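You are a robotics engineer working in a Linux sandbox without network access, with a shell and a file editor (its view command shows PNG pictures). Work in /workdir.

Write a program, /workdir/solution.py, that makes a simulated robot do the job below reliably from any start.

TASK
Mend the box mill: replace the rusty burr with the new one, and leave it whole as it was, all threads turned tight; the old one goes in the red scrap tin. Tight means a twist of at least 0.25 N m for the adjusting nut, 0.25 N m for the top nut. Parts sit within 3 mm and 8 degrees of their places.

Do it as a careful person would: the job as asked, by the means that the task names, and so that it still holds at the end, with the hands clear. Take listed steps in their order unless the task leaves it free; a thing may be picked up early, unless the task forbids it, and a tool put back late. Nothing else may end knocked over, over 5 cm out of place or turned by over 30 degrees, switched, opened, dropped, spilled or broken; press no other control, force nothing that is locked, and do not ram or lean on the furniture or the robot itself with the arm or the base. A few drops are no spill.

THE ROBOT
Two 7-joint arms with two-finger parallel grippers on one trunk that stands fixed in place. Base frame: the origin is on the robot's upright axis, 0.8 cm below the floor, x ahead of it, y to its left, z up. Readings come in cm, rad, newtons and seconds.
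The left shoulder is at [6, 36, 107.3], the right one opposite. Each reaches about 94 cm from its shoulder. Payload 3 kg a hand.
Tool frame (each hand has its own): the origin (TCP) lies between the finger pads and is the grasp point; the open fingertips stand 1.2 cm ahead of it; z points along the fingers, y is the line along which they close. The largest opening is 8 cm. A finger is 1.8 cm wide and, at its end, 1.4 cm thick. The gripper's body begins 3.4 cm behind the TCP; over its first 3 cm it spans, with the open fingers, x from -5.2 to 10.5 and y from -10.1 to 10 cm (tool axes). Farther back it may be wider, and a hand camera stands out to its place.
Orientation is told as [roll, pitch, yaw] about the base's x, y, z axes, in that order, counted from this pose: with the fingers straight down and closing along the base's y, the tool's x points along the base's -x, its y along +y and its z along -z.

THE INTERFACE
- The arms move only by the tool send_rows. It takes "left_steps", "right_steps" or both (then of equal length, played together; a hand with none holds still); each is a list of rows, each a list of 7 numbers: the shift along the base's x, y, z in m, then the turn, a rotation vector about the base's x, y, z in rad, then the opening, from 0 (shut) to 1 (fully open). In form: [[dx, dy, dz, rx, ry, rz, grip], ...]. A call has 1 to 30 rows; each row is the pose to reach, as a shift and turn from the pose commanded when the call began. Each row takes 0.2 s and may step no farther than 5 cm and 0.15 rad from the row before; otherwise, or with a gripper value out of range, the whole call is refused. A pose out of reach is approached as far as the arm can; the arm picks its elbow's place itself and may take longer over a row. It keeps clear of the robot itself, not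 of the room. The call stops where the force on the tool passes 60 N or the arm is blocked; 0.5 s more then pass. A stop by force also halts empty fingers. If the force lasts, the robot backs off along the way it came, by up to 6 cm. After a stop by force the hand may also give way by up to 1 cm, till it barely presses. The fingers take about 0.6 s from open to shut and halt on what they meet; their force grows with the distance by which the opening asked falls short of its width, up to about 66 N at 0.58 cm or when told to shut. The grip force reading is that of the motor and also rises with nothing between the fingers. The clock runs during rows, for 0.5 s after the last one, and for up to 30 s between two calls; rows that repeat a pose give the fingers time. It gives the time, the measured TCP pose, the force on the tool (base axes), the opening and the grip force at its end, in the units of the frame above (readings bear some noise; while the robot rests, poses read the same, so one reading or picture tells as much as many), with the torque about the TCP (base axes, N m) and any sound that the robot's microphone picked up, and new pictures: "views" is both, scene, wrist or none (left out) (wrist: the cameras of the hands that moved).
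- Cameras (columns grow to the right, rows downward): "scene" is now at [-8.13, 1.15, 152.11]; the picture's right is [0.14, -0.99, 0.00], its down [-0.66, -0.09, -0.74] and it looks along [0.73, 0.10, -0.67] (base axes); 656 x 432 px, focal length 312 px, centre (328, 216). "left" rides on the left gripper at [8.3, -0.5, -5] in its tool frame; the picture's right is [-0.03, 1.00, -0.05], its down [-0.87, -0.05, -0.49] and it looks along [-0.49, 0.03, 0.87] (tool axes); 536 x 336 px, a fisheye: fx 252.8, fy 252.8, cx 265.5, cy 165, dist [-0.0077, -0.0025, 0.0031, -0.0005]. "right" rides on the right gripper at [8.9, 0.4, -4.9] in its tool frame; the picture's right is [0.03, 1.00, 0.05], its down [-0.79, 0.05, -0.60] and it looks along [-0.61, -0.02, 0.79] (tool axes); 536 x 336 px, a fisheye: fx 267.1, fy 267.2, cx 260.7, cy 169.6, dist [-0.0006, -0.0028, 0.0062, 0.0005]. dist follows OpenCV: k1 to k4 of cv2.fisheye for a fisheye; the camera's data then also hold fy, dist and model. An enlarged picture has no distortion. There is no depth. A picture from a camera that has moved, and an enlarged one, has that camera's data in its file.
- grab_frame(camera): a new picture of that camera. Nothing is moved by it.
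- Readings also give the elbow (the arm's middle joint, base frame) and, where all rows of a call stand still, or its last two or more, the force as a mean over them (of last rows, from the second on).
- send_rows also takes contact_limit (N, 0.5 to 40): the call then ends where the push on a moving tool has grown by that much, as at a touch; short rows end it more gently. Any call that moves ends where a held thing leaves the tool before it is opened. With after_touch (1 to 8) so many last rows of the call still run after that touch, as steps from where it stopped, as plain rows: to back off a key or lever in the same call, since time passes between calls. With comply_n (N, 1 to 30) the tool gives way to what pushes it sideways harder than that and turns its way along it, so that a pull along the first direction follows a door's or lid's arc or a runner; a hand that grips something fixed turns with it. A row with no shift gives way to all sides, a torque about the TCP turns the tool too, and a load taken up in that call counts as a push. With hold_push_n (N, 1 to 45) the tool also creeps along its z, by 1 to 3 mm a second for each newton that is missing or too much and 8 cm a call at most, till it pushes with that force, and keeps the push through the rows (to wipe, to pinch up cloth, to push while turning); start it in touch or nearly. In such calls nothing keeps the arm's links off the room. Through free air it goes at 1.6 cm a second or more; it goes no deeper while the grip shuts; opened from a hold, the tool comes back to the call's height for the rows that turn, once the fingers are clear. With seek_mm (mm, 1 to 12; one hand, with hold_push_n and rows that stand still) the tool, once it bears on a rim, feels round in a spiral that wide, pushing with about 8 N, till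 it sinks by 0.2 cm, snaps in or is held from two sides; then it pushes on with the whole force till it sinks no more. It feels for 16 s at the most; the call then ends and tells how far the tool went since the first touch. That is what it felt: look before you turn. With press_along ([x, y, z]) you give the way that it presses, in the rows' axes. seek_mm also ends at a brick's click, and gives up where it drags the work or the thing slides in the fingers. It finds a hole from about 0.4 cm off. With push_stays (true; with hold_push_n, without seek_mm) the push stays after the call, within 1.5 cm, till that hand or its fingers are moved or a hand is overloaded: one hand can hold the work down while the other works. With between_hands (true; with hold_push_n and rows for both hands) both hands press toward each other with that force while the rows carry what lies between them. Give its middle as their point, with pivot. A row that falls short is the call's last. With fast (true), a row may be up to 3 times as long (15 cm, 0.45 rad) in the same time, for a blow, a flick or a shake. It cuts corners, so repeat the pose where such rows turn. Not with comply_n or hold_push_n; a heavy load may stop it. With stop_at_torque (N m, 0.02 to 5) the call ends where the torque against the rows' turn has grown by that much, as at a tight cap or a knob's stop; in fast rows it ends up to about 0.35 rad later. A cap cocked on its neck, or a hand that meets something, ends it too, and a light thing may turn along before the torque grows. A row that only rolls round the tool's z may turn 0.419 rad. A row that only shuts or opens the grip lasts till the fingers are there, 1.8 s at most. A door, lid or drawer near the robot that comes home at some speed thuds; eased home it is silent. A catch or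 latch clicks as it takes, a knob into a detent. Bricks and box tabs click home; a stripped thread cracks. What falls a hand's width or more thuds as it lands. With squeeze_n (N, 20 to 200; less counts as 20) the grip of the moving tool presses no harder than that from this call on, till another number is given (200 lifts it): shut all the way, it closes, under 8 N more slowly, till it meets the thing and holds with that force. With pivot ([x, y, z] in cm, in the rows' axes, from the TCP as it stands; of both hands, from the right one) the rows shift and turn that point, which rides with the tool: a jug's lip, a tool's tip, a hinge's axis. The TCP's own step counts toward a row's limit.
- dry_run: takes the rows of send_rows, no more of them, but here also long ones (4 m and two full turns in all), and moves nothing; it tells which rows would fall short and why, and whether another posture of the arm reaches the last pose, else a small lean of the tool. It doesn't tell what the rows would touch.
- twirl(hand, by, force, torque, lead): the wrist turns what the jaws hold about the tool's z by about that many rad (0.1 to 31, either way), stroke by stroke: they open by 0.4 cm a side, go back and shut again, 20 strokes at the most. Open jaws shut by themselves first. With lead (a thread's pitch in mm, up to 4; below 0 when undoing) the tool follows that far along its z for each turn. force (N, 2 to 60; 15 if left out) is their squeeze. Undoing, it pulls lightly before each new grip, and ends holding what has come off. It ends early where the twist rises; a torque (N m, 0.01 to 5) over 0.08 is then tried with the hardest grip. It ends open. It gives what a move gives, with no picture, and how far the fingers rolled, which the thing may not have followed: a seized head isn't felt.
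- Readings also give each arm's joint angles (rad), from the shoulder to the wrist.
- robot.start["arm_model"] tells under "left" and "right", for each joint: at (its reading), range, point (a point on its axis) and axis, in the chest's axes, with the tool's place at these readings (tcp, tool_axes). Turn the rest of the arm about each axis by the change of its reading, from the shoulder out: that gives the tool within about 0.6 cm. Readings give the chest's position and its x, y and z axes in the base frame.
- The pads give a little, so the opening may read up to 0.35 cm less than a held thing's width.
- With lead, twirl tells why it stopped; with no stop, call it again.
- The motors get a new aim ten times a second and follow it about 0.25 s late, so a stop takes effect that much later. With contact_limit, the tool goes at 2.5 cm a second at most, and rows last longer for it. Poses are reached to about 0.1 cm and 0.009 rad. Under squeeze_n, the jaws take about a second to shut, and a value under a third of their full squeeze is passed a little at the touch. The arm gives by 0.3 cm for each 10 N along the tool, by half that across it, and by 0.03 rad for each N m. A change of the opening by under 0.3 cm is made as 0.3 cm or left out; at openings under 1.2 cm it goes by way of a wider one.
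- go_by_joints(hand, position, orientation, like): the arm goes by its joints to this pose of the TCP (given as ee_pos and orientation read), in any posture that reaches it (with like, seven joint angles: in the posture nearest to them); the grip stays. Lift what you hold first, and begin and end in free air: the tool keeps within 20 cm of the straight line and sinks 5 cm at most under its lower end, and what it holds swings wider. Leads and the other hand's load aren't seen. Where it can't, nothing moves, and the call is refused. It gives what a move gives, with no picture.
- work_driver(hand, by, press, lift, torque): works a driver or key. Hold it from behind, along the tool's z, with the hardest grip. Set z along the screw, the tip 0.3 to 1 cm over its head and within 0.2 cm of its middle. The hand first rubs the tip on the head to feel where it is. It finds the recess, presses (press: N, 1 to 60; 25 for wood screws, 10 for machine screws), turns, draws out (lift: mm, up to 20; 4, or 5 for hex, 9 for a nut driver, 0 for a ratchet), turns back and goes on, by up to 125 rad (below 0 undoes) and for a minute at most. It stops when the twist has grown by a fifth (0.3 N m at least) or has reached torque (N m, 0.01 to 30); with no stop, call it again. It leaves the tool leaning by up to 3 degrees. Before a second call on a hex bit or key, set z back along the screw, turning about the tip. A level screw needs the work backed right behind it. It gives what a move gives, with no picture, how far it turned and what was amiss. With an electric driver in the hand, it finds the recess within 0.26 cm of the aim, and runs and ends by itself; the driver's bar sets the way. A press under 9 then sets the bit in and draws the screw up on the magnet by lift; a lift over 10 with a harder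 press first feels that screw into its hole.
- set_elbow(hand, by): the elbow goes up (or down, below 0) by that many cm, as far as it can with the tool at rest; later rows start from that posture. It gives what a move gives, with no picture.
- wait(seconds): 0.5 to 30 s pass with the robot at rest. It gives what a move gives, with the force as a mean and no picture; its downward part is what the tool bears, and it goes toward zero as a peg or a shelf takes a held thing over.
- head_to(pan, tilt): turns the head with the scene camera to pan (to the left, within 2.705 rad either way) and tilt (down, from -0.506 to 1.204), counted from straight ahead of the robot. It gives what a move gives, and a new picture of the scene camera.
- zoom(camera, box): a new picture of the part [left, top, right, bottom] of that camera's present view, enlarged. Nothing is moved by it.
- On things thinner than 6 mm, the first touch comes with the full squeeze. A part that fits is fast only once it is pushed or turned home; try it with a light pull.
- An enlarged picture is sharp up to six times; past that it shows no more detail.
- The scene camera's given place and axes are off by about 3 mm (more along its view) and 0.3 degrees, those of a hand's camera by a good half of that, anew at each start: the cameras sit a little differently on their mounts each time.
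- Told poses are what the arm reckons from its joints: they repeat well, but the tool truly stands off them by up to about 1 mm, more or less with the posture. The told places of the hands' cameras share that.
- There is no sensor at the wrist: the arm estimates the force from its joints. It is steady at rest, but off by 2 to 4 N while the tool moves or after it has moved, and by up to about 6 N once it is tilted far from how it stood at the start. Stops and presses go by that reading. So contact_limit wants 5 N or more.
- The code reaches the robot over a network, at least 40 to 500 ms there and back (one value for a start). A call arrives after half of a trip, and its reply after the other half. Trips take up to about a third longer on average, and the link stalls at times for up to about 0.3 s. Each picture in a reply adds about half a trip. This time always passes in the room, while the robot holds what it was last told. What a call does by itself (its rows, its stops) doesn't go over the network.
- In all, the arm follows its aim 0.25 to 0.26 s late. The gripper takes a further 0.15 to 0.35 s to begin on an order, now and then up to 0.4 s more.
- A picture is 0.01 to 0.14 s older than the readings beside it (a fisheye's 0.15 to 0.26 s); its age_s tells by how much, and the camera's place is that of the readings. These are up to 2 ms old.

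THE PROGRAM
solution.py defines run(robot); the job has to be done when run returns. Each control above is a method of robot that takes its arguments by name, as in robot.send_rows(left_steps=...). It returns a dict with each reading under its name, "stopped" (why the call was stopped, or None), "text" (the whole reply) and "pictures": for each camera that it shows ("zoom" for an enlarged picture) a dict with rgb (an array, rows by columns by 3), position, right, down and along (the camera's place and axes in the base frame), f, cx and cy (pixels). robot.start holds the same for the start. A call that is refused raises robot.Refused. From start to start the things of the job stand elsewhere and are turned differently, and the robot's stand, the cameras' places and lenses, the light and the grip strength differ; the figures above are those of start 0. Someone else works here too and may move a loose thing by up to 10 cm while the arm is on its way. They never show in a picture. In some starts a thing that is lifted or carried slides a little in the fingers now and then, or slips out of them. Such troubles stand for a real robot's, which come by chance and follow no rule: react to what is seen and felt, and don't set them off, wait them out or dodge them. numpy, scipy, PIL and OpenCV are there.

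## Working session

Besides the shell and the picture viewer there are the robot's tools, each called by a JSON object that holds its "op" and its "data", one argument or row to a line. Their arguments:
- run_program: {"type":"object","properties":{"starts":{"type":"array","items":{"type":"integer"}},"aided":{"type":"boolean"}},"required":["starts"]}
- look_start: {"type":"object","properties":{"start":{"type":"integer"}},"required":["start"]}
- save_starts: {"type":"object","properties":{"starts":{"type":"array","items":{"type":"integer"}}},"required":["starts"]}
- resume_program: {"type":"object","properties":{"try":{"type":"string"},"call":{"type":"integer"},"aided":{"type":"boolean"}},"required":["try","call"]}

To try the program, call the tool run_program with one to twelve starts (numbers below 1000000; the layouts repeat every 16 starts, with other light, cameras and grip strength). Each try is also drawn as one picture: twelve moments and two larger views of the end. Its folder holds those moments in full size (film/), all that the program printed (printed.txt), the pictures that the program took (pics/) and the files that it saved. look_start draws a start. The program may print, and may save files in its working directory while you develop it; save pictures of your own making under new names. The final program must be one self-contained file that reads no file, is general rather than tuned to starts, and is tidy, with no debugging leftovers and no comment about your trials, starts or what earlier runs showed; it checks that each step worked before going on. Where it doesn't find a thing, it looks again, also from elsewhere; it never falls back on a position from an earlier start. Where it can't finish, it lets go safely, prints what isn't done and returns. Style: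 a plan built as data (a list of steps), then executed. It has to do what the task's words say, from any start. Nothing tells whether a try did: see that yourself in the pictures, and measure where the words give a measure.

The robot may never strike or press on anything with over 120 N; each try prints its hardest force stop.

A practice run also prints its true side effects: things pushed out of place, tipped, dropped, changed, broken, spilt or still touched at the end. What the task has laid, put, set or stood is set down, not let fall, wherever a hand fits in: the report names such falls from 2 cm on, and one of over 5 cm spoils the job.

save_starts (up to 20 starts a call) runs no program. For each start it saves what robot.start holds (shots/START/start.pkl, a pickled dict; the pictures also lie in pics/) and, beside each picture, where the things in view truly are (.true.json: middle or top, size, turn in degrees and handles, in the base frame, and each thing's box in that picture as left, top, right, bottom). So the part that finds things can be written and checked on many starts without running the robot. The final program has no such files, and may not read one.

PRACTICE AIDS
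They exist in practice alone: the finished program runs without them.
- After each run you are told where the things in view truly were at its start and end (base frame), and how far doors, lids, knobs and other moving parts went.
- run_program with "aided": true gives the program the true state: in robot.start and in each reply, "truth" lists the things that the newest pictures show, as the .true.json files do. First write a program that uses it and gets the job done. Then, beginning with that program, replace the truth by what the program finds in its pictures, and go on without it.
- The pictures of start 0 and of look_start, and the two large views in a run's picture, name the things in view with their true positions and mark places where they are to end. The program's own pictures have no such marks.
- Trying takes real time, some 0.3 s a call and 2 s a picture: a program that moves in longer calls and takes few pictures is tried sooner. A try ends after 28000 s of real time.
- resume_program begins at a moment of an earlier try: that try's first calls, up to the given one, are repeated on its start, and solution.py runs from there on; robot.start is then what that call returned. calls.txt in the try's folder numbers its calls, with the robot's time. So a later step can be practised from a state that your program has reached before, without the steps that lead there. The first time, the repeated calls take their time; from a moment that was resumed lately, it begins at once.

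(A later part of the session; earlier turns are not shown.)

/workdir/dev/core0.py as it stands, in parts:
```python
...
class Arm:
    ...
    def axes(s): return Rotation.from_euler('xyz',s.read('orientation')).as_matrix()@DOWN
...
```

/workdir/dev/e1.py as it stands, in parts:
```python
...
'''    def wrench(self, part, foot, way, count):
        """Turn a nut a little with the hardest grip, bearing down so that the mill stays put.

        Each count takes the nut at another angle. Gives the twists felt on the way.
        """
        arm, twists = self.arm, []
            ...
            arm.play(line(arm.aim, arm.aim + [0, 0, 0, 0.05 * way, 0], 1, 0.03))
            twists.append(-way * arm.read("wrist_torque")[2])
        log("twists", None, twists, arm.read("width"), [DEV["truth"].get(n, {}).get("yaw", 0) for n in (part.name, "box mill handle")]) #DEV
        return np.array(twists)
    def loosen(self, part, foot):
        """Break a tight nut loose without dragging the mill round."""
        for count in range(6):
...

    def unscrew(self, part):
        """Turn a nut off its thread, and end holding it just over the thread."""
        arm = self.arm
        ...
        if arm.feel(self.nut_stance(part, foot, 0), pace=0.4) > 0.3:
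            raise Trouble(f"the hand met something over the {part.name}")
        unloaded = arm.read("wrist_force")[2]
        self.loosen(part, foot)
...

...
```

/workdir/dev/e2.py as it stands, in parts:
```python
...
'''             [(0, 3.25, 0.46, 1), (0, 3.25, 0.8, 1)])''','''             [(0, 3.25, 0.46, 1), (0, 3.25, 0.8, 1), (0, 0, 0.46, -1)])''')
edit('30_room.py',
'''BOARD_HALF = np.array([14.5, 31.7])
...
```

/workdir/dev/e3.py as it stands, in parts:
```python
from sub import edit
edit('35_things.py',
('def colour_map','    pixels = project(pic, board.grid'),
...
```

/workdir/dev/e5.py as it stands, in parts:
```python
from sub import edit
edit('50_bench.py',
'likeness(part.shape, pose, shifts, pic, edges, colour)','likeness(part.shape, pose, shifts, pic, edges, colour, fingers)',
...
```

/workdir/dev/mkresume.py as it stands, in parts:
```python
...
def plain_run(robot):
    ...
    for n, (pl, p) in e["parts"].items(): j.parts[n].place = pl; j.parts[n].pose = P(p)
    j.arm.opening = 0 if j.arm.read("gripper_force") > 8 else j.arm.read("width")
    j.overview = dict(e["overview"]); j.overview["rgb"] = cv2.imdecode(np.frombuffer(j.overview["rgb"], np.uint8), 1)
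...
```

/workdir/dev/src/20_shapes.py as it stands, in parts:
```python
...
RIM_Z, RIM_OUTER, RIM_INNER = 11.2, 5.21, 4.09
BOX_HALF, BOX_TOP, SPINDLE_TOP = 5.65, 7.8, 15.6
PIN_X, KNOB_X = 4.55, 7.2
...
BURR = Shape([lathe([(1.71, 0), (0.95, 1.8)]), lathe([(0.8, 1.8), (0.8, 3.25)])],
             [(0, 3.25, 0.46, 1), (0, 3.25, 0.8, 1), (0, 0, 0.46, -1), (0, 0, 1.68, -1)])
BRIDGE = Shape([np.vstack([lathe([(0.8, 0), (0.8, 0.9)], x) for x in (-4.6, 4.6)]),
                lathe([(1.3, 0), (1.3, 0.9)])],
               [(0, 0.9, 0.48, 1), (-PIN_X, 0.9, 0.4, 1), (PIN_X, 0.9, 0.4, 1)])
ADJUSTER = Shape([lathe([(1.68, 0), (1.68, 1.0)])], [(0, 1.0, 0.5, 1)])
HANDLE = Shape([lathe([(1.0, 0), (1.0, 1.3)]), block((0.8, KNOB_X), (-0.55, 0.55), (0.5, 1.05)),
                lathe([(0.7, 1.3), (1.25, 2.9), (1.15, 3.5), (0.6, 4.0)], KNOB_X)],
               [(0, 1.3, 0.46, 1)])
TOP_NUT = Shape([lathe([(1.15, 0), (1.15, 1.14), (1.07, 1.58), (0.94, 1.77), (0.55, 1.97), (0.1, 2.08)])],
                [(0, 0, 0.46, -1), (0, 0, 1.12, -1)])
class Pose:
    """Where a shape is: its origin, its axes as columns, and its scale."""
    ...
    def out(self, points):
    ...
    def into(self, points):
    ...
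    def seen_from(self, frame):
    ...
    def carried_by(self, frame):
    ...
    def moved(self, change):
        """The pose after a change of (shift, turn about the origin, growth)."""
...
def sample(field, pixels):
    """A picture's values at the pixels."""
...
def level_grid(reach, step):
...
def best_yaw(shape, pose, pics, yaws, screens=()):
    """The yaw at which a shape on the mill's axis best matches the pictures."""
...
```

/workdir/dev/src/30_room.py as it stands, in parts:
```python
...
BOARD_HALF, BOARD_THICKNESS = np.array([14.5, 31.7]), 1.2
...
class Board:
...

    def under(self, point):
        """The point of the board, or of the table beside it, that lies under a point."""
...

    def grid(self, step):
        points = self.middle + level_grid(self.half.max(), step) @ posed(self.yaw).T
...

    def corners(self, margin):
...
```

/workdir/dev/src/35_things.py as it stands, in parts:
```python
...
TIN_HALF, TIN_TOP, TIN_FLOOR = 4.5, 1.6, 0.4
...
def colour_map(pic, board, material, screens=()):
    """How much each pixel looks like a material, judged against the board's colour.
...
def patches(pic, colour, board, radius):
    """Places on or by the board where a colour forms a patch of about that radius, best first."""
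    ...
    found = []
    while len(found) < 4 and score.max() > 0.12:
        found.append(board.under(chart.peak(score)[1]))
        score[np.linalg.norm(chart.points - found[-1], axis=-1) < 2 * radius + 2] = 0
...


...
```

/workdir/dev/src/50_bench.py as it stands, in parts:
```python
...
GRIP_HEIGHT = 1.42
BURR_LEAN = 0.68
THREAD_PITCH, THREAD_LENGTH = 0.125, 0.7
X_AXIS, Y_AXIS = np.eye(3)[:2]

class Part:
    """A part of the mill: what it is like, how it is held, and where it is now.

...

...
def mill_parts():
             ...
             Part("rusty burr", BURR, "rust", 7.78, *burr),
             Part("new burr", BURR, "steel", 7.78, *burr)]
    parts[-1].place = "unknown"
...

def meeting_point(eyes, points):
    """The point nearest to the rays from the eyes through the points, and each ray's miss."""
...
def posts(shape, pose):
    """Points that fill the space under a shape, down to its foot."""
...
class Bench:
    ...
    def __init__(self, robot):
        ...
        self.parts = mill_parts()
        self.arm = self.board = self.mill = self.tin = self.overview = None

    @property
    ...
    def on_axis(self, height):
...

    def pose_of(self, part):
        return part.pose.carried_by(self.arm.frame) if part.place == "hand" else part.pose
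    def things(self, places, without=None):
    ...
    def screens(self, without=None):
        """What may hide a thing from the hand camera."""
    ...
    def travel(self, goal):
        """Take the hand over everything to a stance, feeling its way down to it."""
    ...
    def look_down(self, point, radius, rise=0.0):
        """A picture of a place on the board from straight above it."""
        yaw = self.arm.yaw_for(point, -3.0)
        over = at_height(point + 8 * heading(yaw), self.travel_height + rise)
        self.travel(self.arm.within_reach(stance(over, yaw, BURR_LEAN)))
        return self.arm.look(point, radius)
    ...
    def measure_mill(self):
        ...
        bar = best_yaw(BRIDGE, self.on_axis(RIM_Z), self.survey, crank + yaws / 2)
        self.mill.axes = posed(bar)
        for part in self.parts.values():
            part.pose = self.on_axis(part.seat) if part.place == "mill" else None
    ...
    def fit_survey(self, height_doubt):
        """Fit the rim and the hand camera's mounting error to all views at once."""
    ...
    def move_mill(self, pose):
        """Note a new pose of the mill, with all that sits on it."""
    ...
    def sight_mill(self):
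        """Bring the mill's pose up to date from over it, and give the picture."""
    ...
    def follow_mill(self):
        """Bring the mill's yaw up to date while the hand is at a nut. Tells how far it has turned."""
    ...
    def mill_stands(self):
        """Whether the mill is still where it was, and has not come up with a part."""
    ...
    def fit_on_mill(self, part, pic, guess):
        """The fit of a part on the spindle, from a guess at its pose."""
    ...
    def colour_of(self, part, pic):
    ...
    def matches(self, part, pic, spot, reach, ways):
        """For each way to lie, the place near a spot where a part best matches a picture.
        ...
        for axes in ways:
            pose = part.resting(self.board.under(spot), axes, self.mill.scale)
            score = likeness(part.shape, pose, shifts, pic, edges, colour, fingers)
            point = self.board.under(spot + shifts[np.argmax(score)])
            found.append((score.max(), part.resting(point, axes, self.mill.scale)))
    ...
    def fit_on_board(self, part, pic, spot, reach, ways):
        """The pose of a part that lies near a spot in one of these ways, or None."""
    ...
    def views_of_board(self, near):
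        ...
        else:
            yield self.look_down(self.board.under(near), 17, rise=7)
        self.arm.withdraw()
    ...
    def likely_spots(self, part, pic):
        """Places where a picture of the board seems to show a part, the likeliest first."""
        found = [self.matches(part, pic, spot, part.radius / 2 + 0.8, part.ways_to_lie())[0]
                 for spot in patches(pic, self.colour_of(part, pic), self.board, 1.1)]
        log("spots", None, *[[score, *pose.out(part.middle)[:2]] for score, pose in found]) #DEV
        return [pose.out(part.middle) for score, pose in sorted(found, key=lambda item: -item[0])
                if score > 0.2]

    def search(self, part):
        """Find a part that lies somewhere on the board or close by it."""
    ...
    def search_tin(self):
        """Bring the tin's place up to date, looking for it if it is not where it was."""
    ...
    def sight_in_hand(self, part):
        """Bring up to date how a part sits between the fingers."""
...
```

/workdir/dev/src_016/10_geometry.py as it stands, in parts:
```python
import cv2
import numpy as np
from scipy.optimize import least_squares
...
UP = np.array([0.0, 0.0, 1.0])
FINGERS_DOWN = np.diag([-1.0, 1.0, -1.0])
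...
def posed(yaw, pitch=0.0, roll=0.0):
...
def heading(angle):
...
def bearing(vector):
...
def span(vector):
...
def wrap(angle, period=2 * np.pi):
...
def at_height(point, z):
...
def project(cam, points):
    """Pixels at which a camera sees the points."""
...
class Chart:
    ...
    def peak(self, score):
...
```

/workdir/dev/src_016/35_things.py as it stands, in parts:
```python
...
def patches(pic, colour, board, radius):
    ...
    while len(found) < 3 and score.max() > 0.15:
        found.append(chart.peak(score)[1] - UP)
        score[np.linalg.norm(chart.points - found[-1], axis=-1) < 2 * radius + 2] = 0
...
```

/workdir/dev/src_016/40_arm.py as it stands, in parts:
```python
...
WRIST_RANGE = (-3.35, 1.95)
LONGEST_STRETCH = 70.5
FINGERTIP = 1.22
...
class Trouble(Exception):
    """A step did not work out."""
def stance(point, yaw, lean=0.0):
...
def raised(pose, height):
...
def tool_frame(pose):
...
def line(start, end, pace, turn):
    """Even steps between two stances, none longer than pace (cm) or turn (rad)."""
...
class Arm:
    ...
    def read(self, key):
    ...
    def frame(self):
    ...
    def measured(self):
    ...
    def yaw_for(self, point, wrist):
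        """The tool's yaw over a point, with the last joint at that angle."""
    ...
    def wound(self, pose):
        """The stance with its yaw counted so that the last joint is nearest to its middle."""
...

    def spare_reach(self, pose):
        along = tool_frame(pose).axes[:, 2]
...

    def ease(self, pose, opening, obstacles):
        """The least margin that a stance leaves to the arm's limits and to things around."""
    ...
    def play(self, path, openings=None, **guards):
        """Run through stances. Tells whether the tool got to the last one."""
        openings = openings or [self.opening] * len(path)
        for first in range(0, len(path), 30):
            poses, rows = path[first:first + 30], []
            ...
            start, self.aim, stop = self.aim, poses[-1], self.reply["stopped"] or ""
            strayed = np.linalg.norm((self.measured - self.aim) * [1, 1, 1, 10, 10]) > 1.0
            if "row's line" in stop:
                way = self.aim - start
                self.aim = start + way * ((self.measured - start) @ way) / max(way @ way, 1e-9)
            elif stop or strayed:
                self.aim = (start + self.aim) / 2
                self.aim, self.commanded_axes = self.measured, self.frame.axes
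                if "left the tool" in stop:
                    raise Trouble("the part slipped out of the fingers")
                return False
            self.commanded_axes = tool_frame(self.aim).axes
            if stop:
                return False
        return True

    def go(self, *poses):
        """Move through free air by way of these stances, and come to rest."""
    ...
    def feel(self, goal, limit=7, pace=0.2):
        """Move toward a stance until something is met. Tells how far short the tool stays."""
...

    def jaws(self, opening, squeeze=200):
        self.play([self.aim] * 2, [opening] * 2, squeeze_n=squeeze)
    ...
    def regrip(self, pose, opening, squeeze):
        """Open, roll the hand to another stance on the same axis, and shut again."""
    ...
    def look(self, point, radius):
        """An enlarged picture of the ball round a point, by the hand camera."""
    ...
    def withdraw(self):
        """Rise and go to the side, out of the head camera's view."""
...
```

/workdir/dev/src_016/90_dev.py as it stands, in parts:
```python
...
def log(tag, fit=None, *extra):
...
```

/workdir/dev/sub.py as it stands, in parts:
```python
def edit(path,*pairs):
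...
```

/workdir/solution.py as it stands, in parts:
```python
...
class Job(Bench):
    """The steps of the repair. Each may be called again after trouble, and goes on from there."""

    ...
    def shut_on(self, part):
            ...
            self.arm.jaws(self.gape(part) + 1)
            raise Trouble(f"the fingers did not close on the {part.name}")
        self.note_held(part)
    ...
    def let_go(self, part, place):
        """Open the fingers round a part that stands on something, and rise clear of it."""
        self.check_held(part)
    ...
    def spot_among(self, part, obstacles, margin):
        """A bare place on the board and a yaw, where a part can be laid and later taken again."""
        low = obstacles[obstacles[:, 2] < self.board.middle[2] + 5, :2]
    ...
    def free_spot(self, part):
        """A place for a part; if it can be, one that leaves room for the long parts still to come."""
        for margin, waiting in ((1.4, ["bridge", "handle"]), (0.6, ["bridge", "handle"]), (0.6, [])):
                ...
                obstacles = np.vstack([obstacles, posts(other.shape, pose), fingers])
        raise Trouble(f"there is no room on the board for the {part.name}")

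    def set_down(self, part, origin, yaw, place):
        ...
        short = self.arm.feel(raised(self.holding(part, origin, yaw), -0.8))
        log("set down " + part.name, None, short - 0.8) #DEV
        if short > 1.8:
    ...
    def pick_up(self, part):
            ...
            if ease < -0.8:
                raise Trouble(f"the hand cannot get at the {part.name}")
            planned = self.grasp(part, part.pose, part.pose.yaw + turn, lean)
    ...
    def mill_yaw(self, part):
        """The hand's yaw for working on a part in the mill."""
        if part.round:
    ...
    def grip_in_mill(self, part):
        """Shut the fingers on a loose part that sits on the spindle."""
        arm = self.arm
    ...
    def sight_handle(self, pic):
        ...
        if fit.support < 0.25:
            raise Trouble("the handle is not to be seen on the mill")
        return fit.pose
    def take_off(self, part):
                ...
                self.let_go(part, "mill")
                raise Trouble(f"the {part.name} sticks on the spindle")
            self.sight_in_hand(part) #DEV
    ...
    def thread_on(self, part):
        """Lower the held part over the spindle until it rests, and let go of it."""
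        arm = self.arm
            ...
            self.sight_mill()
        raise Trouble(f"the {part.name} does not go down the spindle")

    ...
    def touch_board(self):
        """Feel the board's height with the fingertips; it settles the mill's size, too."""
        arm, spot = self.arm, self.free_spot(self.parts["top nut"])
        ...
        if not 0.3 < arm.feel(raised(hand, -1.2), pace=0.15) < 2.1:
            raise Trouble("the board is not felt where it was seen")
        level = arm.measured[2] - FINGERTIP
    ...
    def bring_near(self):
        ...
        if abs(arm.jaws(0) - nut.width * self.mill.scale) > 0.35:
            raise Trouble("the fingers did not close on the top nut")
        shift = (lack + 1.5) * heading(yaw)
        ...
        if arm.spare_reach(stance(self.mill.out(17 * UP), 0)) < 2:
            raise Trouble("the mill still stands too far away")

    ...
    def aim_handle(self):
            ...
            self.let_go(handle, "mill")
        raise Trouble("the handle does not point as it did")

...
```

```bash
cd /workdir/dev && cp -r src src_pre22 && python3 - <<'E'
from sub import edit
edit('10_geometry.py','import cv2\n','from typing import NamedTuple\n\nimport cv2\n')
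edit('30_room.py',('    def under(self','    def grid'),'')
edit('35_things.py','found.append(board.under(chart.peak(score)[1]))','found.append(chart.peak(score)[1] - UP)')
edit('40_arm.py',
'LONGEST_STRETCH = 70.5','STRETCH_RANGE = (18.0, 70.5)',
('    def spare_reach','    def ease'),'''    def stretch(self, pose):
        """How far a stance takes the wrist from the shoulder."""
        along = tool_frame(pose).axes[:, 2]
        wrist = pose[:3] - 21 * along - self.shoulder
        return np.hypot(np.linalg.norm(np.cross(wrist, along)) - 8.8, wrist @ along)

    def spare_reach(self, pose):
        return np.ptp(STRETCH_RANGE) / 2 - abs(self.stretch(pose) - np.mean(STRETCH_RANGE))

    def within_reach(self, pose):
        step = stance(0.5 * heading(bearing(pose[:3] - self.shoulder)), 0)
        step *= np.sign(np.mean(STRETCH_RANGE) - self.stretch(pose))
        while self.spare_reach(pose) < 1:
            pose = pose + step
        return pose

''',
('        openings = openings or','        for first in range'),'''        held = self.read("width") if self.opening == 0 and openings is None else 0.0
        openings = openings or [self.opening] * len(path)
''',
('            strayed = np.linalg','    def go('),'''            strayed = np.linalg.norm((self.measured - self.aim) * [1, 1, 1, 10, 10]) > 1.0
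            if "row's line" in stop:
                way = self.aim - start
                self.aim = start + way * ((self.measured - start) @ way) / max(way @ way, 1e-9)
            self.commanded_axes = tool_frame(self.aim).axes
            if "row's line" not in stop and (stop or strayed):
                self.aim = (start + self.aim) / 2
                self.aim, self.commanded_axes = self.measured, self.frame.axes
            if "left the tool" in stop or self.read("width") < held - 0.5:
                raise Trouble("the part slipped out of the fingers")
            if stop or strayed:
                return False
        return True

''',
'    def jaws(','''    def slide(self, height):
        """Take a held part up or down the spindle, circling a little where it catches.

        Tells how far short the tool stays.
        """
        goal = raised(self.aim, height)
        short = self.feel(goal, 9, 0.4)
        for radius in (0.1, 0.16, 0.22):
            if short > 0.5:
                caught = raised(goal, self.aim[2] - goal[2])
                self.play([caught + stance(radius * heading(angle) + np.sign(height) * 0.04 * angle * UP, 0)
                           for angle in np.arange(0, 8, 0.7)])
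                short = self.feel(goal, 9, 0.4)
        return short

    def jaws(''')
edit('50_bench.py',
('class Part:','def meeting_point'),'''class Hold(NamedTuple):
    """Where the fingers go on a part, how wide it is there, and the lean that the board allows."""
    x: float
    z: float
    width: float
    steepest: float = 0.72


class Part:
    """A part of the mill: what it is like, how it is held, and where it is now.

    It has a working hold, and a second one for when it lies awkwardly. Its place is "mill",
    "spindle" (perhaps dropped onto it), "hand", "board", "tin" or "unknown". In the hand, its pose
    is told in the tool's frame.
    """

    def __init__(self, name, shape, material, seat, holds, fallen=(), lean=0.0):
        self.name, self.shape, self.material, self.seat, self.lean = name, shape, material, seat, lean
        self.holds = [Hold(*hold) for hold in holds]
        self.rests = [posed(0, 0, np.radians(roll)) for roll in (0, *fallen)]
        self.corners = np.vstack(shape.solids)
        self.middle = (self.corners.min(0) + self.corners.max(0)) / 2
        self.radius = np.linalg.norm(self.corners - self.middle, axis=1).max()
        self.round, self.threaded = self.holds[0].x == 0, material == "brass"
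        self.place, self.pose, self.hold = "mill", None, self.holds[0]
        self.yaw_on_mill = self.turns = 0.0

    def resting(self, point, axes, scale):
        """The pose in which the part lies with its middle over a point of a surface."""
        return Pose(point - scale * at_height(axes @ self.middle, (self.corners @ axes[2]).min()), axes, scale)

    def ways_to_lie(self):
        yaws = np.radians(np.arange(-180, 180, 12 if self.round else 5))
        if self.shape is BRIDGE:
            yaws = self.pose.yaw + yaws[np.abs(yaws) <= np.pi / 2]
        return [posed(yaw) @ rest for rest in self.rests
                for yaw in (yaws[:1] if self.round and rest is self.rests[0] else yaws)]

    def ways_to_take(self):
        """Each as hold, turn of the hand, lean, and whether it gets the part upright and ready."""
        working, second = self.holds
        if not self.pose.upright:
            return [(second, turn, lean, lean * self.pose.axes[:, 2] @ heading(self.pose.yaw + turn) > 0)
                    for turn in (np.pi / 2, -np.pi / 2) for lean in (BACK_LEAN, 0.0, 0.7)]
        turns = np.arange(0, 2 * np.pi, np.pi / 16)
        hold = working if self.round else second
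        return ([(working, turn, self.lean, self.round or turn == 0) for turn in turns[::1 if self.round else 16]]
                + [(hold, turn, lean, False) for turn in turns for lean in (BACK_LEAN, 0.1, hold.steepest)
                   if self.shape is not BRIDGE or abs(np.sin(turn)) < 0.6])


def mill_parts():
    burr = [(0, 1.9, 1.5, 1.0), (0, 2.75, 1.5, 1.0)], [105], BURR_LEAN
    parts = [Part("top nut", TOP_NUT, "brass", 14.4, [(0, 0, 2.3), (0, 1.1, 2.3)], [90, 111]),
             Part("handle", HANDLE, "iron", 13.1, [(3.05, 0, 1.15), (KNOB_X, 2.4, 2.4, 0.9)], [76, -76]),
             Part("adjusting nut", ADJUSTER, "brass", 12.1, [(0, 0, 3.3), (0, 0.9, 3.3)], [90]),
             Part("bridge", BRIDGE, "iron", RIM_Z, [(2.95, 0, 1.55), (0, 0, 2.6)]),
             Part("rusty burr", BURR, "rust", 7.78, *burr),
             Part("new burr", BURR, "steel", 7.78, *burr)]
    parts[-1].place = "unknown"
    return {part.name: part for part in parts}


''',
'BURR_LEAN = 0.68\n','BURR_LEAN, BACK_LEAN = 0.68, -0.35\n',
'''self.tin = self.overview = None
''','''self.tin = None
        self.overview = self.survey = self.first_yaw = None
''',
'    def pose_of(','''    def in_tin(self, point, margin=0.0):
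        return bool(self.tin) and np.abs(self.tin.into(point)[:2]).max() < TIN_HALF - margin

    def under(self, point):
        """The point of the tin's floor, the board or the table that lies under a point."""
        step = TIN_FLOOR * self.in_tin(point) - BOARD_THICKNESS * (self.board.inset(point) < -0.3)
        return at_height(point, self.board.middle[2] + step)

    def pose_of(''',
'''        yaw = self.arm.yaw_for(point, -3.0)
''','''        yaw = self.arm.yaw_for(point, -3.0)
        self.arm.opening = 0 if self.things(["hand"]) else 8.0
''',
'        self.mill.axes = posed(bar)\n','        self.mill.axes, self.first_yaw = posed(bar), bar\n',
'pose = part.resting(self.board.under(spot)','pose = part.resting(self.under(spot)',
'point = self.board.under(spot + shifts','point = self.under(spot + shifts',
'self.look_down(self.board.under(near)','self.look_down(self.under(near)',
('        found = [self.matches(part, pic, spot, part.radius / 2','        log("spots"'),'''        spots = patches(pic, self.colour_of(part, pic), self.board, 1.1)
        if part.pose and self.in_tin(part.pose.origin):
            spots += list(self.tin.out(level_grid(2, 2)))
        found = [self.matches(part, pic, spot, part.radius / 2 + 0.8, part.ways_to_lie())[0] for spot in spots]
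''',
'''                if score > 0.2]
''','''                if score > 0.2][:4]
''')
E
cat > src/55_handling.py <<'E'


# ---------------------------------------------------------------- taking up and laying down

class Handling(Bench):
    """Taking parts from the board and laying them down on it."""

    def __init__(self, robot):
        super().__init__(robot)
        self.spots_tried = []

    def grasp(self, pose, hold, turn, lean):
        """The stance for a hold on a part, with the hand turned that far from the part's yaw."""
        point, yaw = pose.out([hold.x, 0, hold.z]), pose.yaw + turn
        if pose.upright:
            point, lean = point + GRIP_HEIGHT * pose.axes[:, 2], lean + pose.axes[:, 2] @ heading(yaw)
        point[2] = max(point[2], self.under(point)[2] + GRIP_HEIGHT + min(abs(lean), 0.2))
        return self.arm.wound(stance(point, yaw, lean))

    def gape(self, hold, room=1.3):
        return hold.width * self.mill.scale + room

    def best_grasp(self, part):
        """The easiest of the ways to take a part from the board; if it can be, one that gets it ready."""
        obstacles, ways = self.obstacles(part), []
        for hold, turn, lean, ready in part.ways_to_take():
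            hand = self.grasp(part.pose, hold, turn, lean)
            ease = self.arm.ease(hand, self.gape(hold, 2.2), obstacles)
            if ease > -0.8:
                ways.append((min(ease, 2.0) + 3 * (ready and ease > 0.4) - 0.6 * abs(lean)
                             - 0.1 * abs(hand[3] - self.arm.aim[3]), hold, turn, lean, ready))
        if not ways:
            raise Trouble(f"the hand cannot get at the {part.name}")
        log("grasp " + part.name, None, *max(ways)) #DEV
        return max(ways)[1:]

    def holding(self, part, point, yaw):
        """The stance, at a yaw of the hand, in which the held part stands on a point as upright as can be."""
        up = FINGERS_DOWN @ part.pose.axes[:, 2]
        hand = stance(point, yaw, np.clip(-np.arctan2(up[0], up[2]), BACK_LEAN, part.hold.steepest))
        pose = part.pose.carried_by(tool_frame(hand))
        foot = at_height(pose.origin, pose.out(part.corners)[:, 2].min())
        return self.arm.wound(hand + stance(point - foot, 0))

    def grips(self, part):
        return abs(self.arm.read("width") - part.hold.width * self.mill.scale) < 0.35

    def shut_on(self, part, hand):
        """Go down to a stance round a part, shut the fingers, and note how it sits in them."""
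        if self.arm.feel(hand, pace=0.4) > 0.3:
            raise Trouble(f"the hand met something over the {part.name}")
        self.arm.jaws(0)
        if not self.grips(part):
            raise Trouble(f"the fingers did not close on the {part.name}")
        self.note_held(part)

    def note_held(self, part):
        part.place, part.pose = "hand", part.pose.seen_from(self.arm.frame)
        part.pose.origin[1] -= part.pose.out([part.hold.x, 0, part.hold.z])[1]

    def let_go(self, part, place):
        """Open the fingers round a part that stands on something, and rise clear of it."""
        part.pose, part.place = self.pose_of(part), place
        self.arm.jaws(self.gape(part.hold))
        self.arm.go(raised(self.arm.aim, self.travel_height - self.arm.aim[2]))

    def laying(self, part, spot):
        """The stance in which the held part lies in a pose on the board."""
        turn = 0.0 if part.round else wrap(self.arm.aim[3] - self.pose_of(part).yaw)
        return self.holding(part, spot.origin, spot.yaw + turn)

    def spot_among(self, part, obstacles, margin):
        """A bare place on the board and a yaw, where a part can be laid and later taken again."""
        low = obstacles[obstacles[:, 2] < self.board.middle[2] + 5, :2]
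        nearest, bare = cKDTree(low), colour_map(self.overview, self.board, "board")
        footprint = part.corners[::4] * [1, 1, 0]
        spots = []
        for point in self.board.grid(1.5):
            behind = (point - self.board.middle) @ heading(self.board.yaw)
            if nearest.query(point[:2])[0] < margin + 2:
                continue
            for wrist in np.arange(-3.1, 1.71, 0.6 if part.round else 0.3):
                yaw = self.arm.yaw_for(point, wrist)
                pose = Pose(point, posed(yaw), self.mill.scale)
                inset = self.board.inset(pose.out(footprint)).min()
                if inset > 1.5:
                    spots.append((0.1 * span(point - self.mill.origin) + 0.25 * max(0.0, behind)
                                  + 0.15 * abs(yaw - self.arm.aim[3]) + 0.4 * max(0.0, 6 - inset), pose))
        for _, pose in sorted(spots, key=lambda item: item[0]):
            foot, hands = pose.out(footprint), [self.grasp(pose, part.holds[0], 0, part.lean)]
            if part.place == "hand":
                hands.append(self.laying(part, pose))
            if (all(self.arm.spare_reach(hand) > margin for hand in hands)
                    and nearest.query(foot[:, :2])[0].min() > margin + 1
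                    and sample(bare, project(self.overview, foot)).mean() > 0.7
                    and all(self.arm.ease(hand, self.gape(part.hold, 2.2), obstacles) > margin for hand in hands)):
                return pose
        return None

    def free_spot(self, part):
        """A place for a part; if it can be, one that leaves room for the long parts still to come."""
        waiting = [other for other in self.parts.values() if other.place == "mill" and not other.round]
        for margin, others in ((1.4, waiting[::-1]), (0.6, waiting[::-1]), (0.6, [])):
            obstacles = np.vstack([self.obstacles(part), *self.spots_tried[-2:]])
            for other in others + [part]:
                pose = self.spot_among(other, obstacles, margin)
                if pose is None:
                    break
                if other is part:
                    self.spots_tried.append(posts(part.shape, pose))
                    return pose
                fingers = pose.out([[other.hold.x, side, 0] for side in (-2.5, 2.5)])
                obstacles = np.vstack([obstacles, posts(other.shape, pose), fingers])
        self.spots_tried.clear()
        raise Trouble(f"there is no room on the board for the {part.name}")

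    def set_down(self, part, hand, place):
        """Lower the held part to a stance in which it stands, and let go of it."""
        self.travel(raised(hand, 2))
        short = self.arm.feel(raised(hand, -1.0))
        log("set down " + part.name, None, short - 1.0) #DEV
        if not 0.2 < short < 1.75:
            raise Trouble(f"the {part.name} did not come down where it should")
        self.let_go(part, place)
        self.spots_tried.clear()

    def lay_aside(self, part):
        self.set_down(part, self.laying(part, self.free_spot(part)), "board")
        if not part.pose.upright:
            part.place = "unknown"

    def pick_up(self, part):
        """Take a part from the board. Tells whether it is held as the mill needs it."""
        arm = self.arm
        for _ in range(2):
            if part.place == "unknown":
                self.search(part)
            part.hold, turn, lean, ready = self.best_grasp(part)
            arm.opening = 8.0
            self.travel(raised(self.grasp(part.pose, part.hold, turn, lean), 7))
            middle = part.pose.out(part.middle)
            pose = self.fit_on_board(part, arm.look(middle, part.radius + 2), middle, 1.5, [part.pose.axes])
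            if pose:
                part.pose = pose
                break
            part.place = "unknown"
        arm.jaws(self.gape(part.hold, 2.2))
        hand = self.grasp(part.pose, part.hold, turn, lean)
        arm.feel(raised(hand, 4), pace=0.5)
        self.shut_on(part, hand)
        arm.go(raised(arm.aim, 3))
        return ready and part.hold is part.holds[0]

    def fetch(self, part):
        """Take a part from the board as the mill needs it, by way of a bare place if it lies awkwardly."""
        for _ in range(4):
            if part.place == "hand":
                self.lay_aside(part)
            if self.pick_up(part):
                return
        raise Trouble(f"the {part.name} cannot be taken in the right way")
E
cat > src/60_job.py <<'E'


# ---------------------------------------------------------------- the work on the mill

STROKE = 5.2
RUNNING_GRIP = 140
UNDO, DO_UP = 1, -1
FINAL_TWIST, LEAST_TWIST = 0.55, 0.3
FEWEST_TURNS, MOST_TURNS = 5.0, 8.5
HANDLE_LEAD = 0.05


class Job(Handling):
    """The steps of the repair. Each may be called again after trouble, and goes on from there."""

    def over_mill(self, yaw, lean):
        """Hover over the mill and bring its pose up to date. Gives the picture."""
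        self.arm.opening = 0 if self.things(["hand"]) else 8.0
        hover = stance(at_height(self.mill.origin, self.travel_height), yaw, lean)
        self.travel(self.arm.within_reach(self.arm.wound(hover)))
        return self.sight_mill()

    def mill_yaw(self, part):
        """The hand's yaw for working on a part in the mill."""
        middle, half = self.arm.yaw_for(self.mill.origin, np.mean(WRIST_RANGE)), np.ptp(WRIST_RANGE) / 2
        if part.round:
            return self.arm.yaw_for(self.mill.origin, -3.0) if part.lean else middle
        return middle + np.clip(wrap(self.mill.yaw + part.yaw_on_mill - middle), -half, half)

    def nut_stance(self, nut, end, lift=0.0):
        """The stance on a nut as far down its thread as it has been turned, from end -1 to 1 of a stroke."""
        left = max(0.0, THREAD_LENGTH * self.mill.scale - THREAD_PITCH * max(0.0, nut.turns))
        point = self.on_axis(nut.seat).origin + (left + GRIP_HEIGHT + lift) * UP
        return stance(point, self.mill_yaw(nut) + end * STROKE / 2)

    def go_to_nut(self, nut):
        self.over_mill(self.mill_yaw(nut), 0.0)
        self.arm.opening = self.gape(nut.hold, 2.0)
        self.travel(self.nut_stance(nut, 0))

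    def regrip_nut(self, nut, hand, hard):
        self.arm.regrip(hand, self.gape(nut.hold), 200 if hard else RUNNING_GRIP / nut.hold.width)
        if not self.grips(nut):
            raise Trouble(f"the fingers did not close on the {nut.name}")

    def wrench(self, nut, way, count):
        """Turn a nut a little with the hardest grip, bearing down so that the mill stays put.

        Each count takes the nut at another angle. Gives the twists felt on the way.
        """
        arm, twists = self.arm, []
        self.regrip_nut(nut, self.nut_stance(nut, 0.11 * way * (count - 3), 0.2), hard=True)
        arm.play(line(arm.aim, raised(arm.aim, -0.35), 0.15, 0.1))
        while len(twists) < 7 and (way == UNDO or sum(twists[-2:]) < 2 * FINAL_TWIST):
            arm.play(line(arm.aim, arm.aim + [0, 0, 0, 0.05 * way, 0], 1, 0.03))
            twists.append(-way * arm.read("wrist_torque")[2])
        log("twists", None, twists, nut.turns, arm.read("gripper_force"), arm.read("width"), [DEV["truth"].get(n, {}).get("yaw", 0) for n in (nut.name, "box mill handle")]) #DEV
        return np.array(twists)

    def loosen(self, nut):
        """Break a tight nut loose without dragging the mill round."""
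        for count in range(6):
            twists = self.wrench(nut, UNDO, count)
            if self.follow_mill() > 0.2:
                raise Trouble(f"the mill turns along with the {nut.name}")
            if twists.mean() < 0.15:
                return

    def unscrew(self, nut):
        """Turn a nut off its thread, and end holding it just over the thread."""
        arm, nut.turns = self.arm, THREAD_LENGTH * self.mill.scale / THREAD_PITCH
        self.go_to_nut(nut)
        self.loosen(nut)
        for stroke in range(13):
            self.regrip_nut(nut, self.nut_stance(nut, -1), hard=stroke == 0 or stroke >= 7)
            nut.turns -= STROKE / (2 * np.pi)
            arm.play(line(arm.aim, self.nut_stance(nut, 1), 1, 0.4))
            if stroke >= 7:
                arm.play(line(arm.aim, raised(arm.aim, 0.5), 0.15, 0.1))
                log("pull " + nut.name, None, arm.read("wrist_force")[2]) #DEV
                if arm.read("wrist_force")[2] > -5:
                    nut.pose = self.on_axis(nut.seat + THREAD_LENGTH + 0.5 / self.mill.scale)
                    return self.note_held(nut)
                arm.play(line(arm.aim, raised(arm.aim, -0.5), 0.15, 0.1))
        raise Trouble(f"the {nut.name} does not come off its thread")

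    def sight_handle(self):
        """Bring up to date how the handle points and droops on the spindle."""
        handle, fits = self.parts["handle"], []
        pic = self.over_mill(self.mill_yaw(handle), 0.0)
        for droop in (0.0, 0.12):
            guess = Pose(self.on_axis(handle.seat + droop).origin, posed(0, droop), self.mill.scale)
            yaws = handle.pose.yaw + np.arange(-0.8, 0.81, 0.03)
            guess.axes = posed(best_yaw(HANDLE, guess, [pic], yaws, self.screens(handle)), droop)
            fits.append(self.fit_on_mill(handle, pic, guess))
        fit = max(fits, key=lambda item: item.support)
        if fit.support < 0.28:
            raise Trouble("the handle is not to be seen on the mill")
        handle.pose = fit.pose

    def grip_in_mill(self, part):
        """Shut the fingers on a loose part that sits on the spindle."""
        arm = self.arm
        if part.shape is HANDLE:
            self.sight_handle()
        else:
            self.over_mill(self.mill_yaw(part), part.lean)
            part.pose = Pose(self.on_axis(part.seat).origin, posed(self.mill_yaw(part)), self.mill.scale)
        hand = self.grasp(part.pose, part.hold, 0, part.lean)
        if part.shape is HANDLE and arm.ease(hand, 0, np.empty((0, 3))) < 0.5:
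            hand = self.grasp(part.pose, part.hold, np.pi, part.lean)
        arm.opening = self.gape(part.hold)
        arm.go(arm.within_reach(raised(hand, self.travel_height - hand[2])))
        self.shut_on(part, hand)

    def take_off(self, part):
        """Lift a part off the spindle, if it is on it, and end holding it."""
        arm, place = self.arm, part.place
        if place not in ("mill", "spindle"):
            return
        part.place = "unknown" if place == "spindle" else place
        (self.unscrew if part.threaded else self.grip_in_mill)(part)
        gripped = arm.aim
        if part.shape is HANDLE:
            arm.feel(self.holding(part, self.pose_of(part).out(0.65 * UP) - 0.4 * UP, arm.aim[3]), 9, 0.15)
        short = arm.slide(self.on_axis(SPINDLE_TOP).origin[2] + 1 - self.pose_of(part).origin[2])
        if short > 0.5 or not self.mill_stands():
            arm.feel(gripped)
            self.let_go(part, "mill")
            raise Trouble(f"the {part.name} sticks on the spindle")

    def thread_on(self, part):
        """Lower the held part over the spindle until it rests, and let go of it."""
        arm, part.turns = self.arm, 0.0
        rest = part.seat + THREAD_LENGTH * part.threaded

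        def at(height, extra):
            return self.holding(part, self.mill.out(height * UP) + extra * UP, self.mill_yaw(part))

        for attempt in range(3):
            self.over_mill(*at(SPINDLE_TOP, 0)[3:])
            arm.feel(at(SPINDLE_TOP, 1.2), pace=0.5)
            self.sight_in_hand(part)
            arm.feel(at(SPINDLE_TOP, 0.6), pace=0.3)
            short = arm.feel(at(SPINDLE_TOP, -0.7), pace=0.15)
            log("entry " + part.name, None, short) #DEV
            if short > 0.48 and attempt:
                arm.play([arm.aim] * 2, hold_push_n=6, seek_mm=4, press_along=[0, 0, -1])
                arm.aim, arm.commanded_axes = arm.measured, arm.frame.axes
                short = arm.aim[2] - at(SPINDLE_TOP, -0.7)[2]
            if short <= 0.48:
                sink = arm.aim[2] - at(rest, 0)[2]
                if sink > 1.5:
                    arm.slide(1 - sink)
                short = arm.feel(raised(arm.aim, at(rest, -0.4)[2] - arm.aim[2]), pace=0.15)
                log("rest " + part.name, None, short - 0.4) #DEV
                if short < (1.0 if part.shape is BURR else 0.75):
                    return self.let_go(part, "mill")
            if arm.slide(at(SPINDLE_TOP, 1.2)[2] - arm.aim[2]) > 0.5:
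                break
        raise Trouble(f"the {part.name} does not go down the spindle")

    def run_down(self, nut):
        """Run a nut down with a light grip, until the twist rises or its thread must be at an end."""
        arm, free = self.arm, True
        while free and nut.turns < MOST_TURNS:
            self.regrip_nut(nut, self.nut_stance(nut, 1, 0.1), hard=False)
            quick = nut.turns + STROKE / (2 * np.pi) < FEWEST_TURNS
            lift = 0.1 if quick and nut.turns else -0.15
            if lift < 0:
                arm.play(line(arm.aim, self.nut_stance(nut, 1, lift), 0.15, 0.1))
            nut.turns += STROKE / (2 * np.pi)
            end = self.nut_stance(nut, -1, lift)
            limit = 0.5 if quick else float(np.clip(0.3 - arm.read("wrist_torque")[2], 0.15, 0.5))
            free = arm.play(line(arm.aim, end, 1, 0.4 if quick else STROKE / 29.5), stop_at_torque=limit)
            nut.turns -= 0.9 * (arm.aim[3] - end[3]) / (2 * np.pi)

    def carry_mill(self, wrist, lean, nearer, turn):
        """Lift the mill a little by its top nut, and set it down nearer to the robot and turned."""
        arm, nut = self.arm, self.parts["top nut"]
        yaw = arm.yaw_for(self.mill.origin, wrist)
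        self.over_mill(yaw, lean)
        hand = self.grasp(self.on_axis(nut.seat + 0.2), nut.hold, yaw - self.mill.yaw, lean)
        arm.opening = 6.0
        self.travel(hand)
        arm.jaws(0)
        if not self.grips(nut):
            raise Trouble("the fingers did not close on the top nut")
        shift = nearer * heading(bearing(arm.shoulder - self.mill.origin))
        goal = hand + stance(shift, turn)
        arm.play(line(hand, raised(hand, 1), 0.2, 1) + line(raised(hand, 1), raised(goal, 1), 0.4, 0.04))
        arm.play(line(arm.aim, goal, 0.15, 0.04))
        arm.jaws(6)
        self.move_mill(self.mill.moved([*shift, 0, 0, turn, 0]))
        self.over_mill(yaw, lean)

    def recover(self):
        """After trouble: note what has left the fingers, let go of what cannot be lifted, and rise."""
        arm = self.arm
        if arm is None:
            return
        held = next((part for part in self.parts.values() if part.place == "hand"), None)
        if held and arm.read("width") < held.hold.width * self.mill.scale - 0.5:
            held.pose = self.pose_of(held)
            held.place, held = "spindle" if span(held.pose.origin - self.mill.origin) < 1 else "unknown", None
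        if not held and arm.opening == 0:
            arm.jaws(min(8.0, arm.read("width") + 1.3))
        if arm.feel(raised(arm.aim, max(0.0, self.travel_height - arm.aim[2])), 10, 0.5) > 0.5 and held:
            self.let_go(held, "spindle")

    # Steps of the plan.

    def find_spares(self):
        self.search_tin()
        self.search(self.parts["new burr"])

    def touch_board(self):
        """Feel the board's height with the fingertips; it settles the mill's size, too."""
        arm, spot = self.arm, self.free_spot(self.parts["top nut"])
        hand = arm.wound(stance(spot.origin + FINGERTIP * UP, spot.yaw))
        arm.opening = 2.0
        self.travel(raised(hand, 1.5))
        if not 0.3 < arm.feel(raised(hand, -1.2), pace=0.15) < 2.1:
            raise Trouble("the board is not felt where it was seen")
        level = arm.measured[2] - FINGERTIP
        arm.go(raised(arm.aim, 3))
        self.spots_tried.clear()
        self.move_mill(Pose(at_height(self.mill.origin, level), self.mill.axes, self.mill.scale))
        self.fit_survey(0.004)

    def bring_near(self):
        """If the mill stands too far for the upright hand, set it a little nearer."""
        spare = self.arm.spare_reach(stance(self.mill.out(17 * UP), 0))
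        if spare < 2:
            self.carry_mill(-3.1, 0.4, min(3.5 - spare, 4.0), 0.0)
            if self.arm.spare_reach(stance(self.mill.out(17 * UP), 0)) < 1:
                raise Trouble("the mill still stands too far away")

    def note_directions(self):
        """Note which way the handle and the bridge lie, so that they go back the same way."""
        handle, bridge = self.parts["handle"], self.parts["bridge"]
        handle.yaw_on_mill = handle.pose.yaw - self.mill.yaw
        self.sight_handle()
        handle.yaw_on_mill = handle.pose.yaw - self.mill.yaw + HANDLE_LEAD
        middle = self.arm.yaw_for(self.mill.origin, np.mean(WRIST_RANGE))
        bridge.yaw_on_mill = np.pi * (abs(wrap(self.mill.yaw - middle)) > np.pi / 2)

    def remove(self, name):
        part = self.parts[name]
        self.take_off(part)
        if part.place == "hand":
            self.lay_aside(part)
        if part.place == "unknown":
            self.search(part)

    def scrap(self, name):
        part = self.parts[name]
        self.take_off(part)
        if part.place == "unknown":
            self.search(part)
        if part.place == "board" and not part.pose.upright and self.in_tin(part.pose.out(part.middle), 1):
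            part.place = "tin"
        elif part.place == "board":
            self.fetch(part)
        if part.place == "hand":
            self.search_tin()
            floor, obstacles = self.under(self.tin.origin), self.obstacles(part)
            obstacles = obstacles[obstacles[:, 2] > floor[2] + TIN_TOP]
            hands = [self.holding(part, floor, self.arm.yaw_for(floor, wrist)) for wrist in np.arange(-3, 1.6, 0.2)]
            self.set_down(part, max(hands, key=lambda hand: min(2.5, self.arm.ease(hand, 4, obstacles))), "tin")
        self.search_tin()
        log("tin", None, self.tin.origin, part.pose.origin) #DEV
        if not self.in_tin(part.pose.out(part.middle), 1):
            part.place = "unknown"
            raise Trouble(f"the {name} is not in the tin")

    def put_on(self, name):
        part = self.parts[name]
        self.take_off(part)
        self.fetch(part)
        self.thread_on(part)
        if part.shape is BRIDGE:
            fit = self.fit_on_mill(part, self.over_mill(self.mill_yaw(part), 0.0), part.pose)
            if fit.support < 0.35 or fit.pose.origin[2] > self.on_axis(part.seat).origin[2] + 0.3:
                raise Trouble("the bridge does not sit on its pins")

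    def tighten(self, name):
        """Run a nut down its thread and wrench it until it holds the twist, or the mill turns along."""
        arm, nut = self.arm, self.parts[name]
        self.go_to_nut(nut)
        twist, count = 0.0, 0
        while count < 7 and twist < FINAL_TWIST - 0.04 * (count - 1):
            if count == 0:
                self.run_down(nut)
                self.follow_mill()
            twists = self.wrench(nut, DO_UP, count)
            dragged = self.follow_mill() < -0.07
            if count or dragged or twists.mean() > 0.12 or nut.turns >= MOST_TURNS:
                twist, count = max(twist, twists[-2:].mean()), count + 1
            if dragged:
                break
        arm.jaws(self.gape(nut.hold))
        nut.pose = self.on_axis(nut.seat)
        fit = self.fit_on_mill(nut, self.over_mill(arm.aim[3], 0.0), nut.pose)
        seen, proud = fit.support > 0.35, fit.pose.origin[2] - nut.pose.origin[2] > 0.35
        if proud if seen else twist < LEAST_TWIST:
            nut.turns = 2.0
            raise Trouble(f"the {name} has not come down on its seat")
        print(f"The {name} took a twist of {twist:.2f} N m" + (", and may not be tight." if twist < LEAST_TWIST else "."))

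    def aim_handle(self):
        """Swing the loose handle to where the top nut, dragging it a little, will leave it as it was."""
        handle = self.parts["handle"]
        if handle.place != "mill":
            self.put_on("handle")
        for allowed in (0.04, 0.05, 0.07):
            self.sight_handle()
            if abs(wrap(self.mill.yaw + handle.yaw_on_mill - handle.pose.yaw)) < allowed:
                return
            self.grip_in_mill(handle)
            turn, hand = wrap(self.mill.yaw + handle.yaw_on_mill - self.pose_of(handle).yaw), self.arm.aim
            self.arm.play([stance(self.mill.origin + posed(angle) @ (hand[:3] - self.mill.origin),
                                  hand[3] + angle, hand[4]) for angle in np.linspace(0, turn, 12)])
            self.let_go(handle, "mill")
        raise Trouble("the handle does not point as it did")

    def turn_mill_back(self):
        """If the mill has turned far along with its nuts, set it as it stood."""
        turn = wrap(self.first_yaw - self.mill.yaw)
        if abs(turn) > 0.26:
            self.carry_mill(np.mean(WRIST_RANGE), 0.0, 0.0, np.clip(turn, -0.55, 0.55))
        if abs(wrap(self.first_yaw - self.mill.yaw)) > 0.26:
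            raise Trouble("the mill still stands turned")

    def stand_clear(self):
        """Put down whatever is still held, and take the hand away."""
        self.recover()
        for part in self.parts.values():
            if part.place == "hand":
                self.lay_aside(part)
        if self.arm:
            self.arm.withdraw()
E
cat > src/70_plan.py <<'E'


# ---------------------------------------------------------------- the plan

PLAN = [
    ("find and measure the mill", Job.find_mill),
    ("find the scrap tin and the new burr", Job.find_spares),
    ("feel the height of the board", Job.touch_board),
    ("bring the mill within reach", Job.bring_near),
    ("note how the handle and the bridge lie", Job.note_directions),
    ("take off the top nut", Job.remove, "top nut"),
    ("take off the handle", Job.remove, "handle"),
    ("take off the adjusting nut", Job.remove, "adjusting nut"),
    ("take off the bridge", Job.remove, "bridge"),
    ("put the rusty burr in the scrap tin", Job.scrap, "rusty burr"),
    ("put in the new burr", Job.put_on, "new burr"),
    ("put on the bridge", Job.put_on, "bridge"),
    ("put on the adjusting nut", Job.put_on, "adjusting nut"),
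    ("tighten the adjusting nut", Job.tighten, "adjusting nut"),
    ("put on the handle", Job.put_on, "handle"),
    ("point the handle as it was", Job.aim_handle),
    ("put on the top nut", Job.put_on, "top nut"),
    ("tighten the top nut", Job.tighten, "top nut"),
    ("see that the mill stands as it did", Job.turn_mill_back),
    ("see that the rusty burr is still in the tin", Job.scrap, "rusty burr"),
    ("let go and take the hand away", Job.stand_clear),
]
ATTEMPTS = 7


def carry_out(job, title, action, *arguments):
    """Do one step, trying again after trouble. Tells whether it got done."""
    for attempt in range(ATTEMPTS):
        try:
            if attempt:
                job.recover()
            log("== " + title) #DEV
            action(job, *arguments)
            return True
        except (Trouble, job.robot.Refused) as trouble:
            print(f"{title}: {trouble}")
            log(f"TROUBLE {trouble} / {title}") #DEV
    return False


def run(robot):
    job = Job(robot)
    DEV["job"] = job #DEV
    for index, step in enumerate(PLAN):
        if not carry_out(job, *step):
            carry_out(job, *PLAN[-1])
            print("Not done:", "; ".join(title for title, *_ in PLAN[index:]))
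            return
    print("The mill is mended.")
E
cat src/*.py > /tmp/s.py && python3 -m pyflakes /tmp/s.py 2>&1 | head; python3 -c "exec(open('/tmp/s.py').read())"
```

```text
python3.13: No module named pyflakes
```

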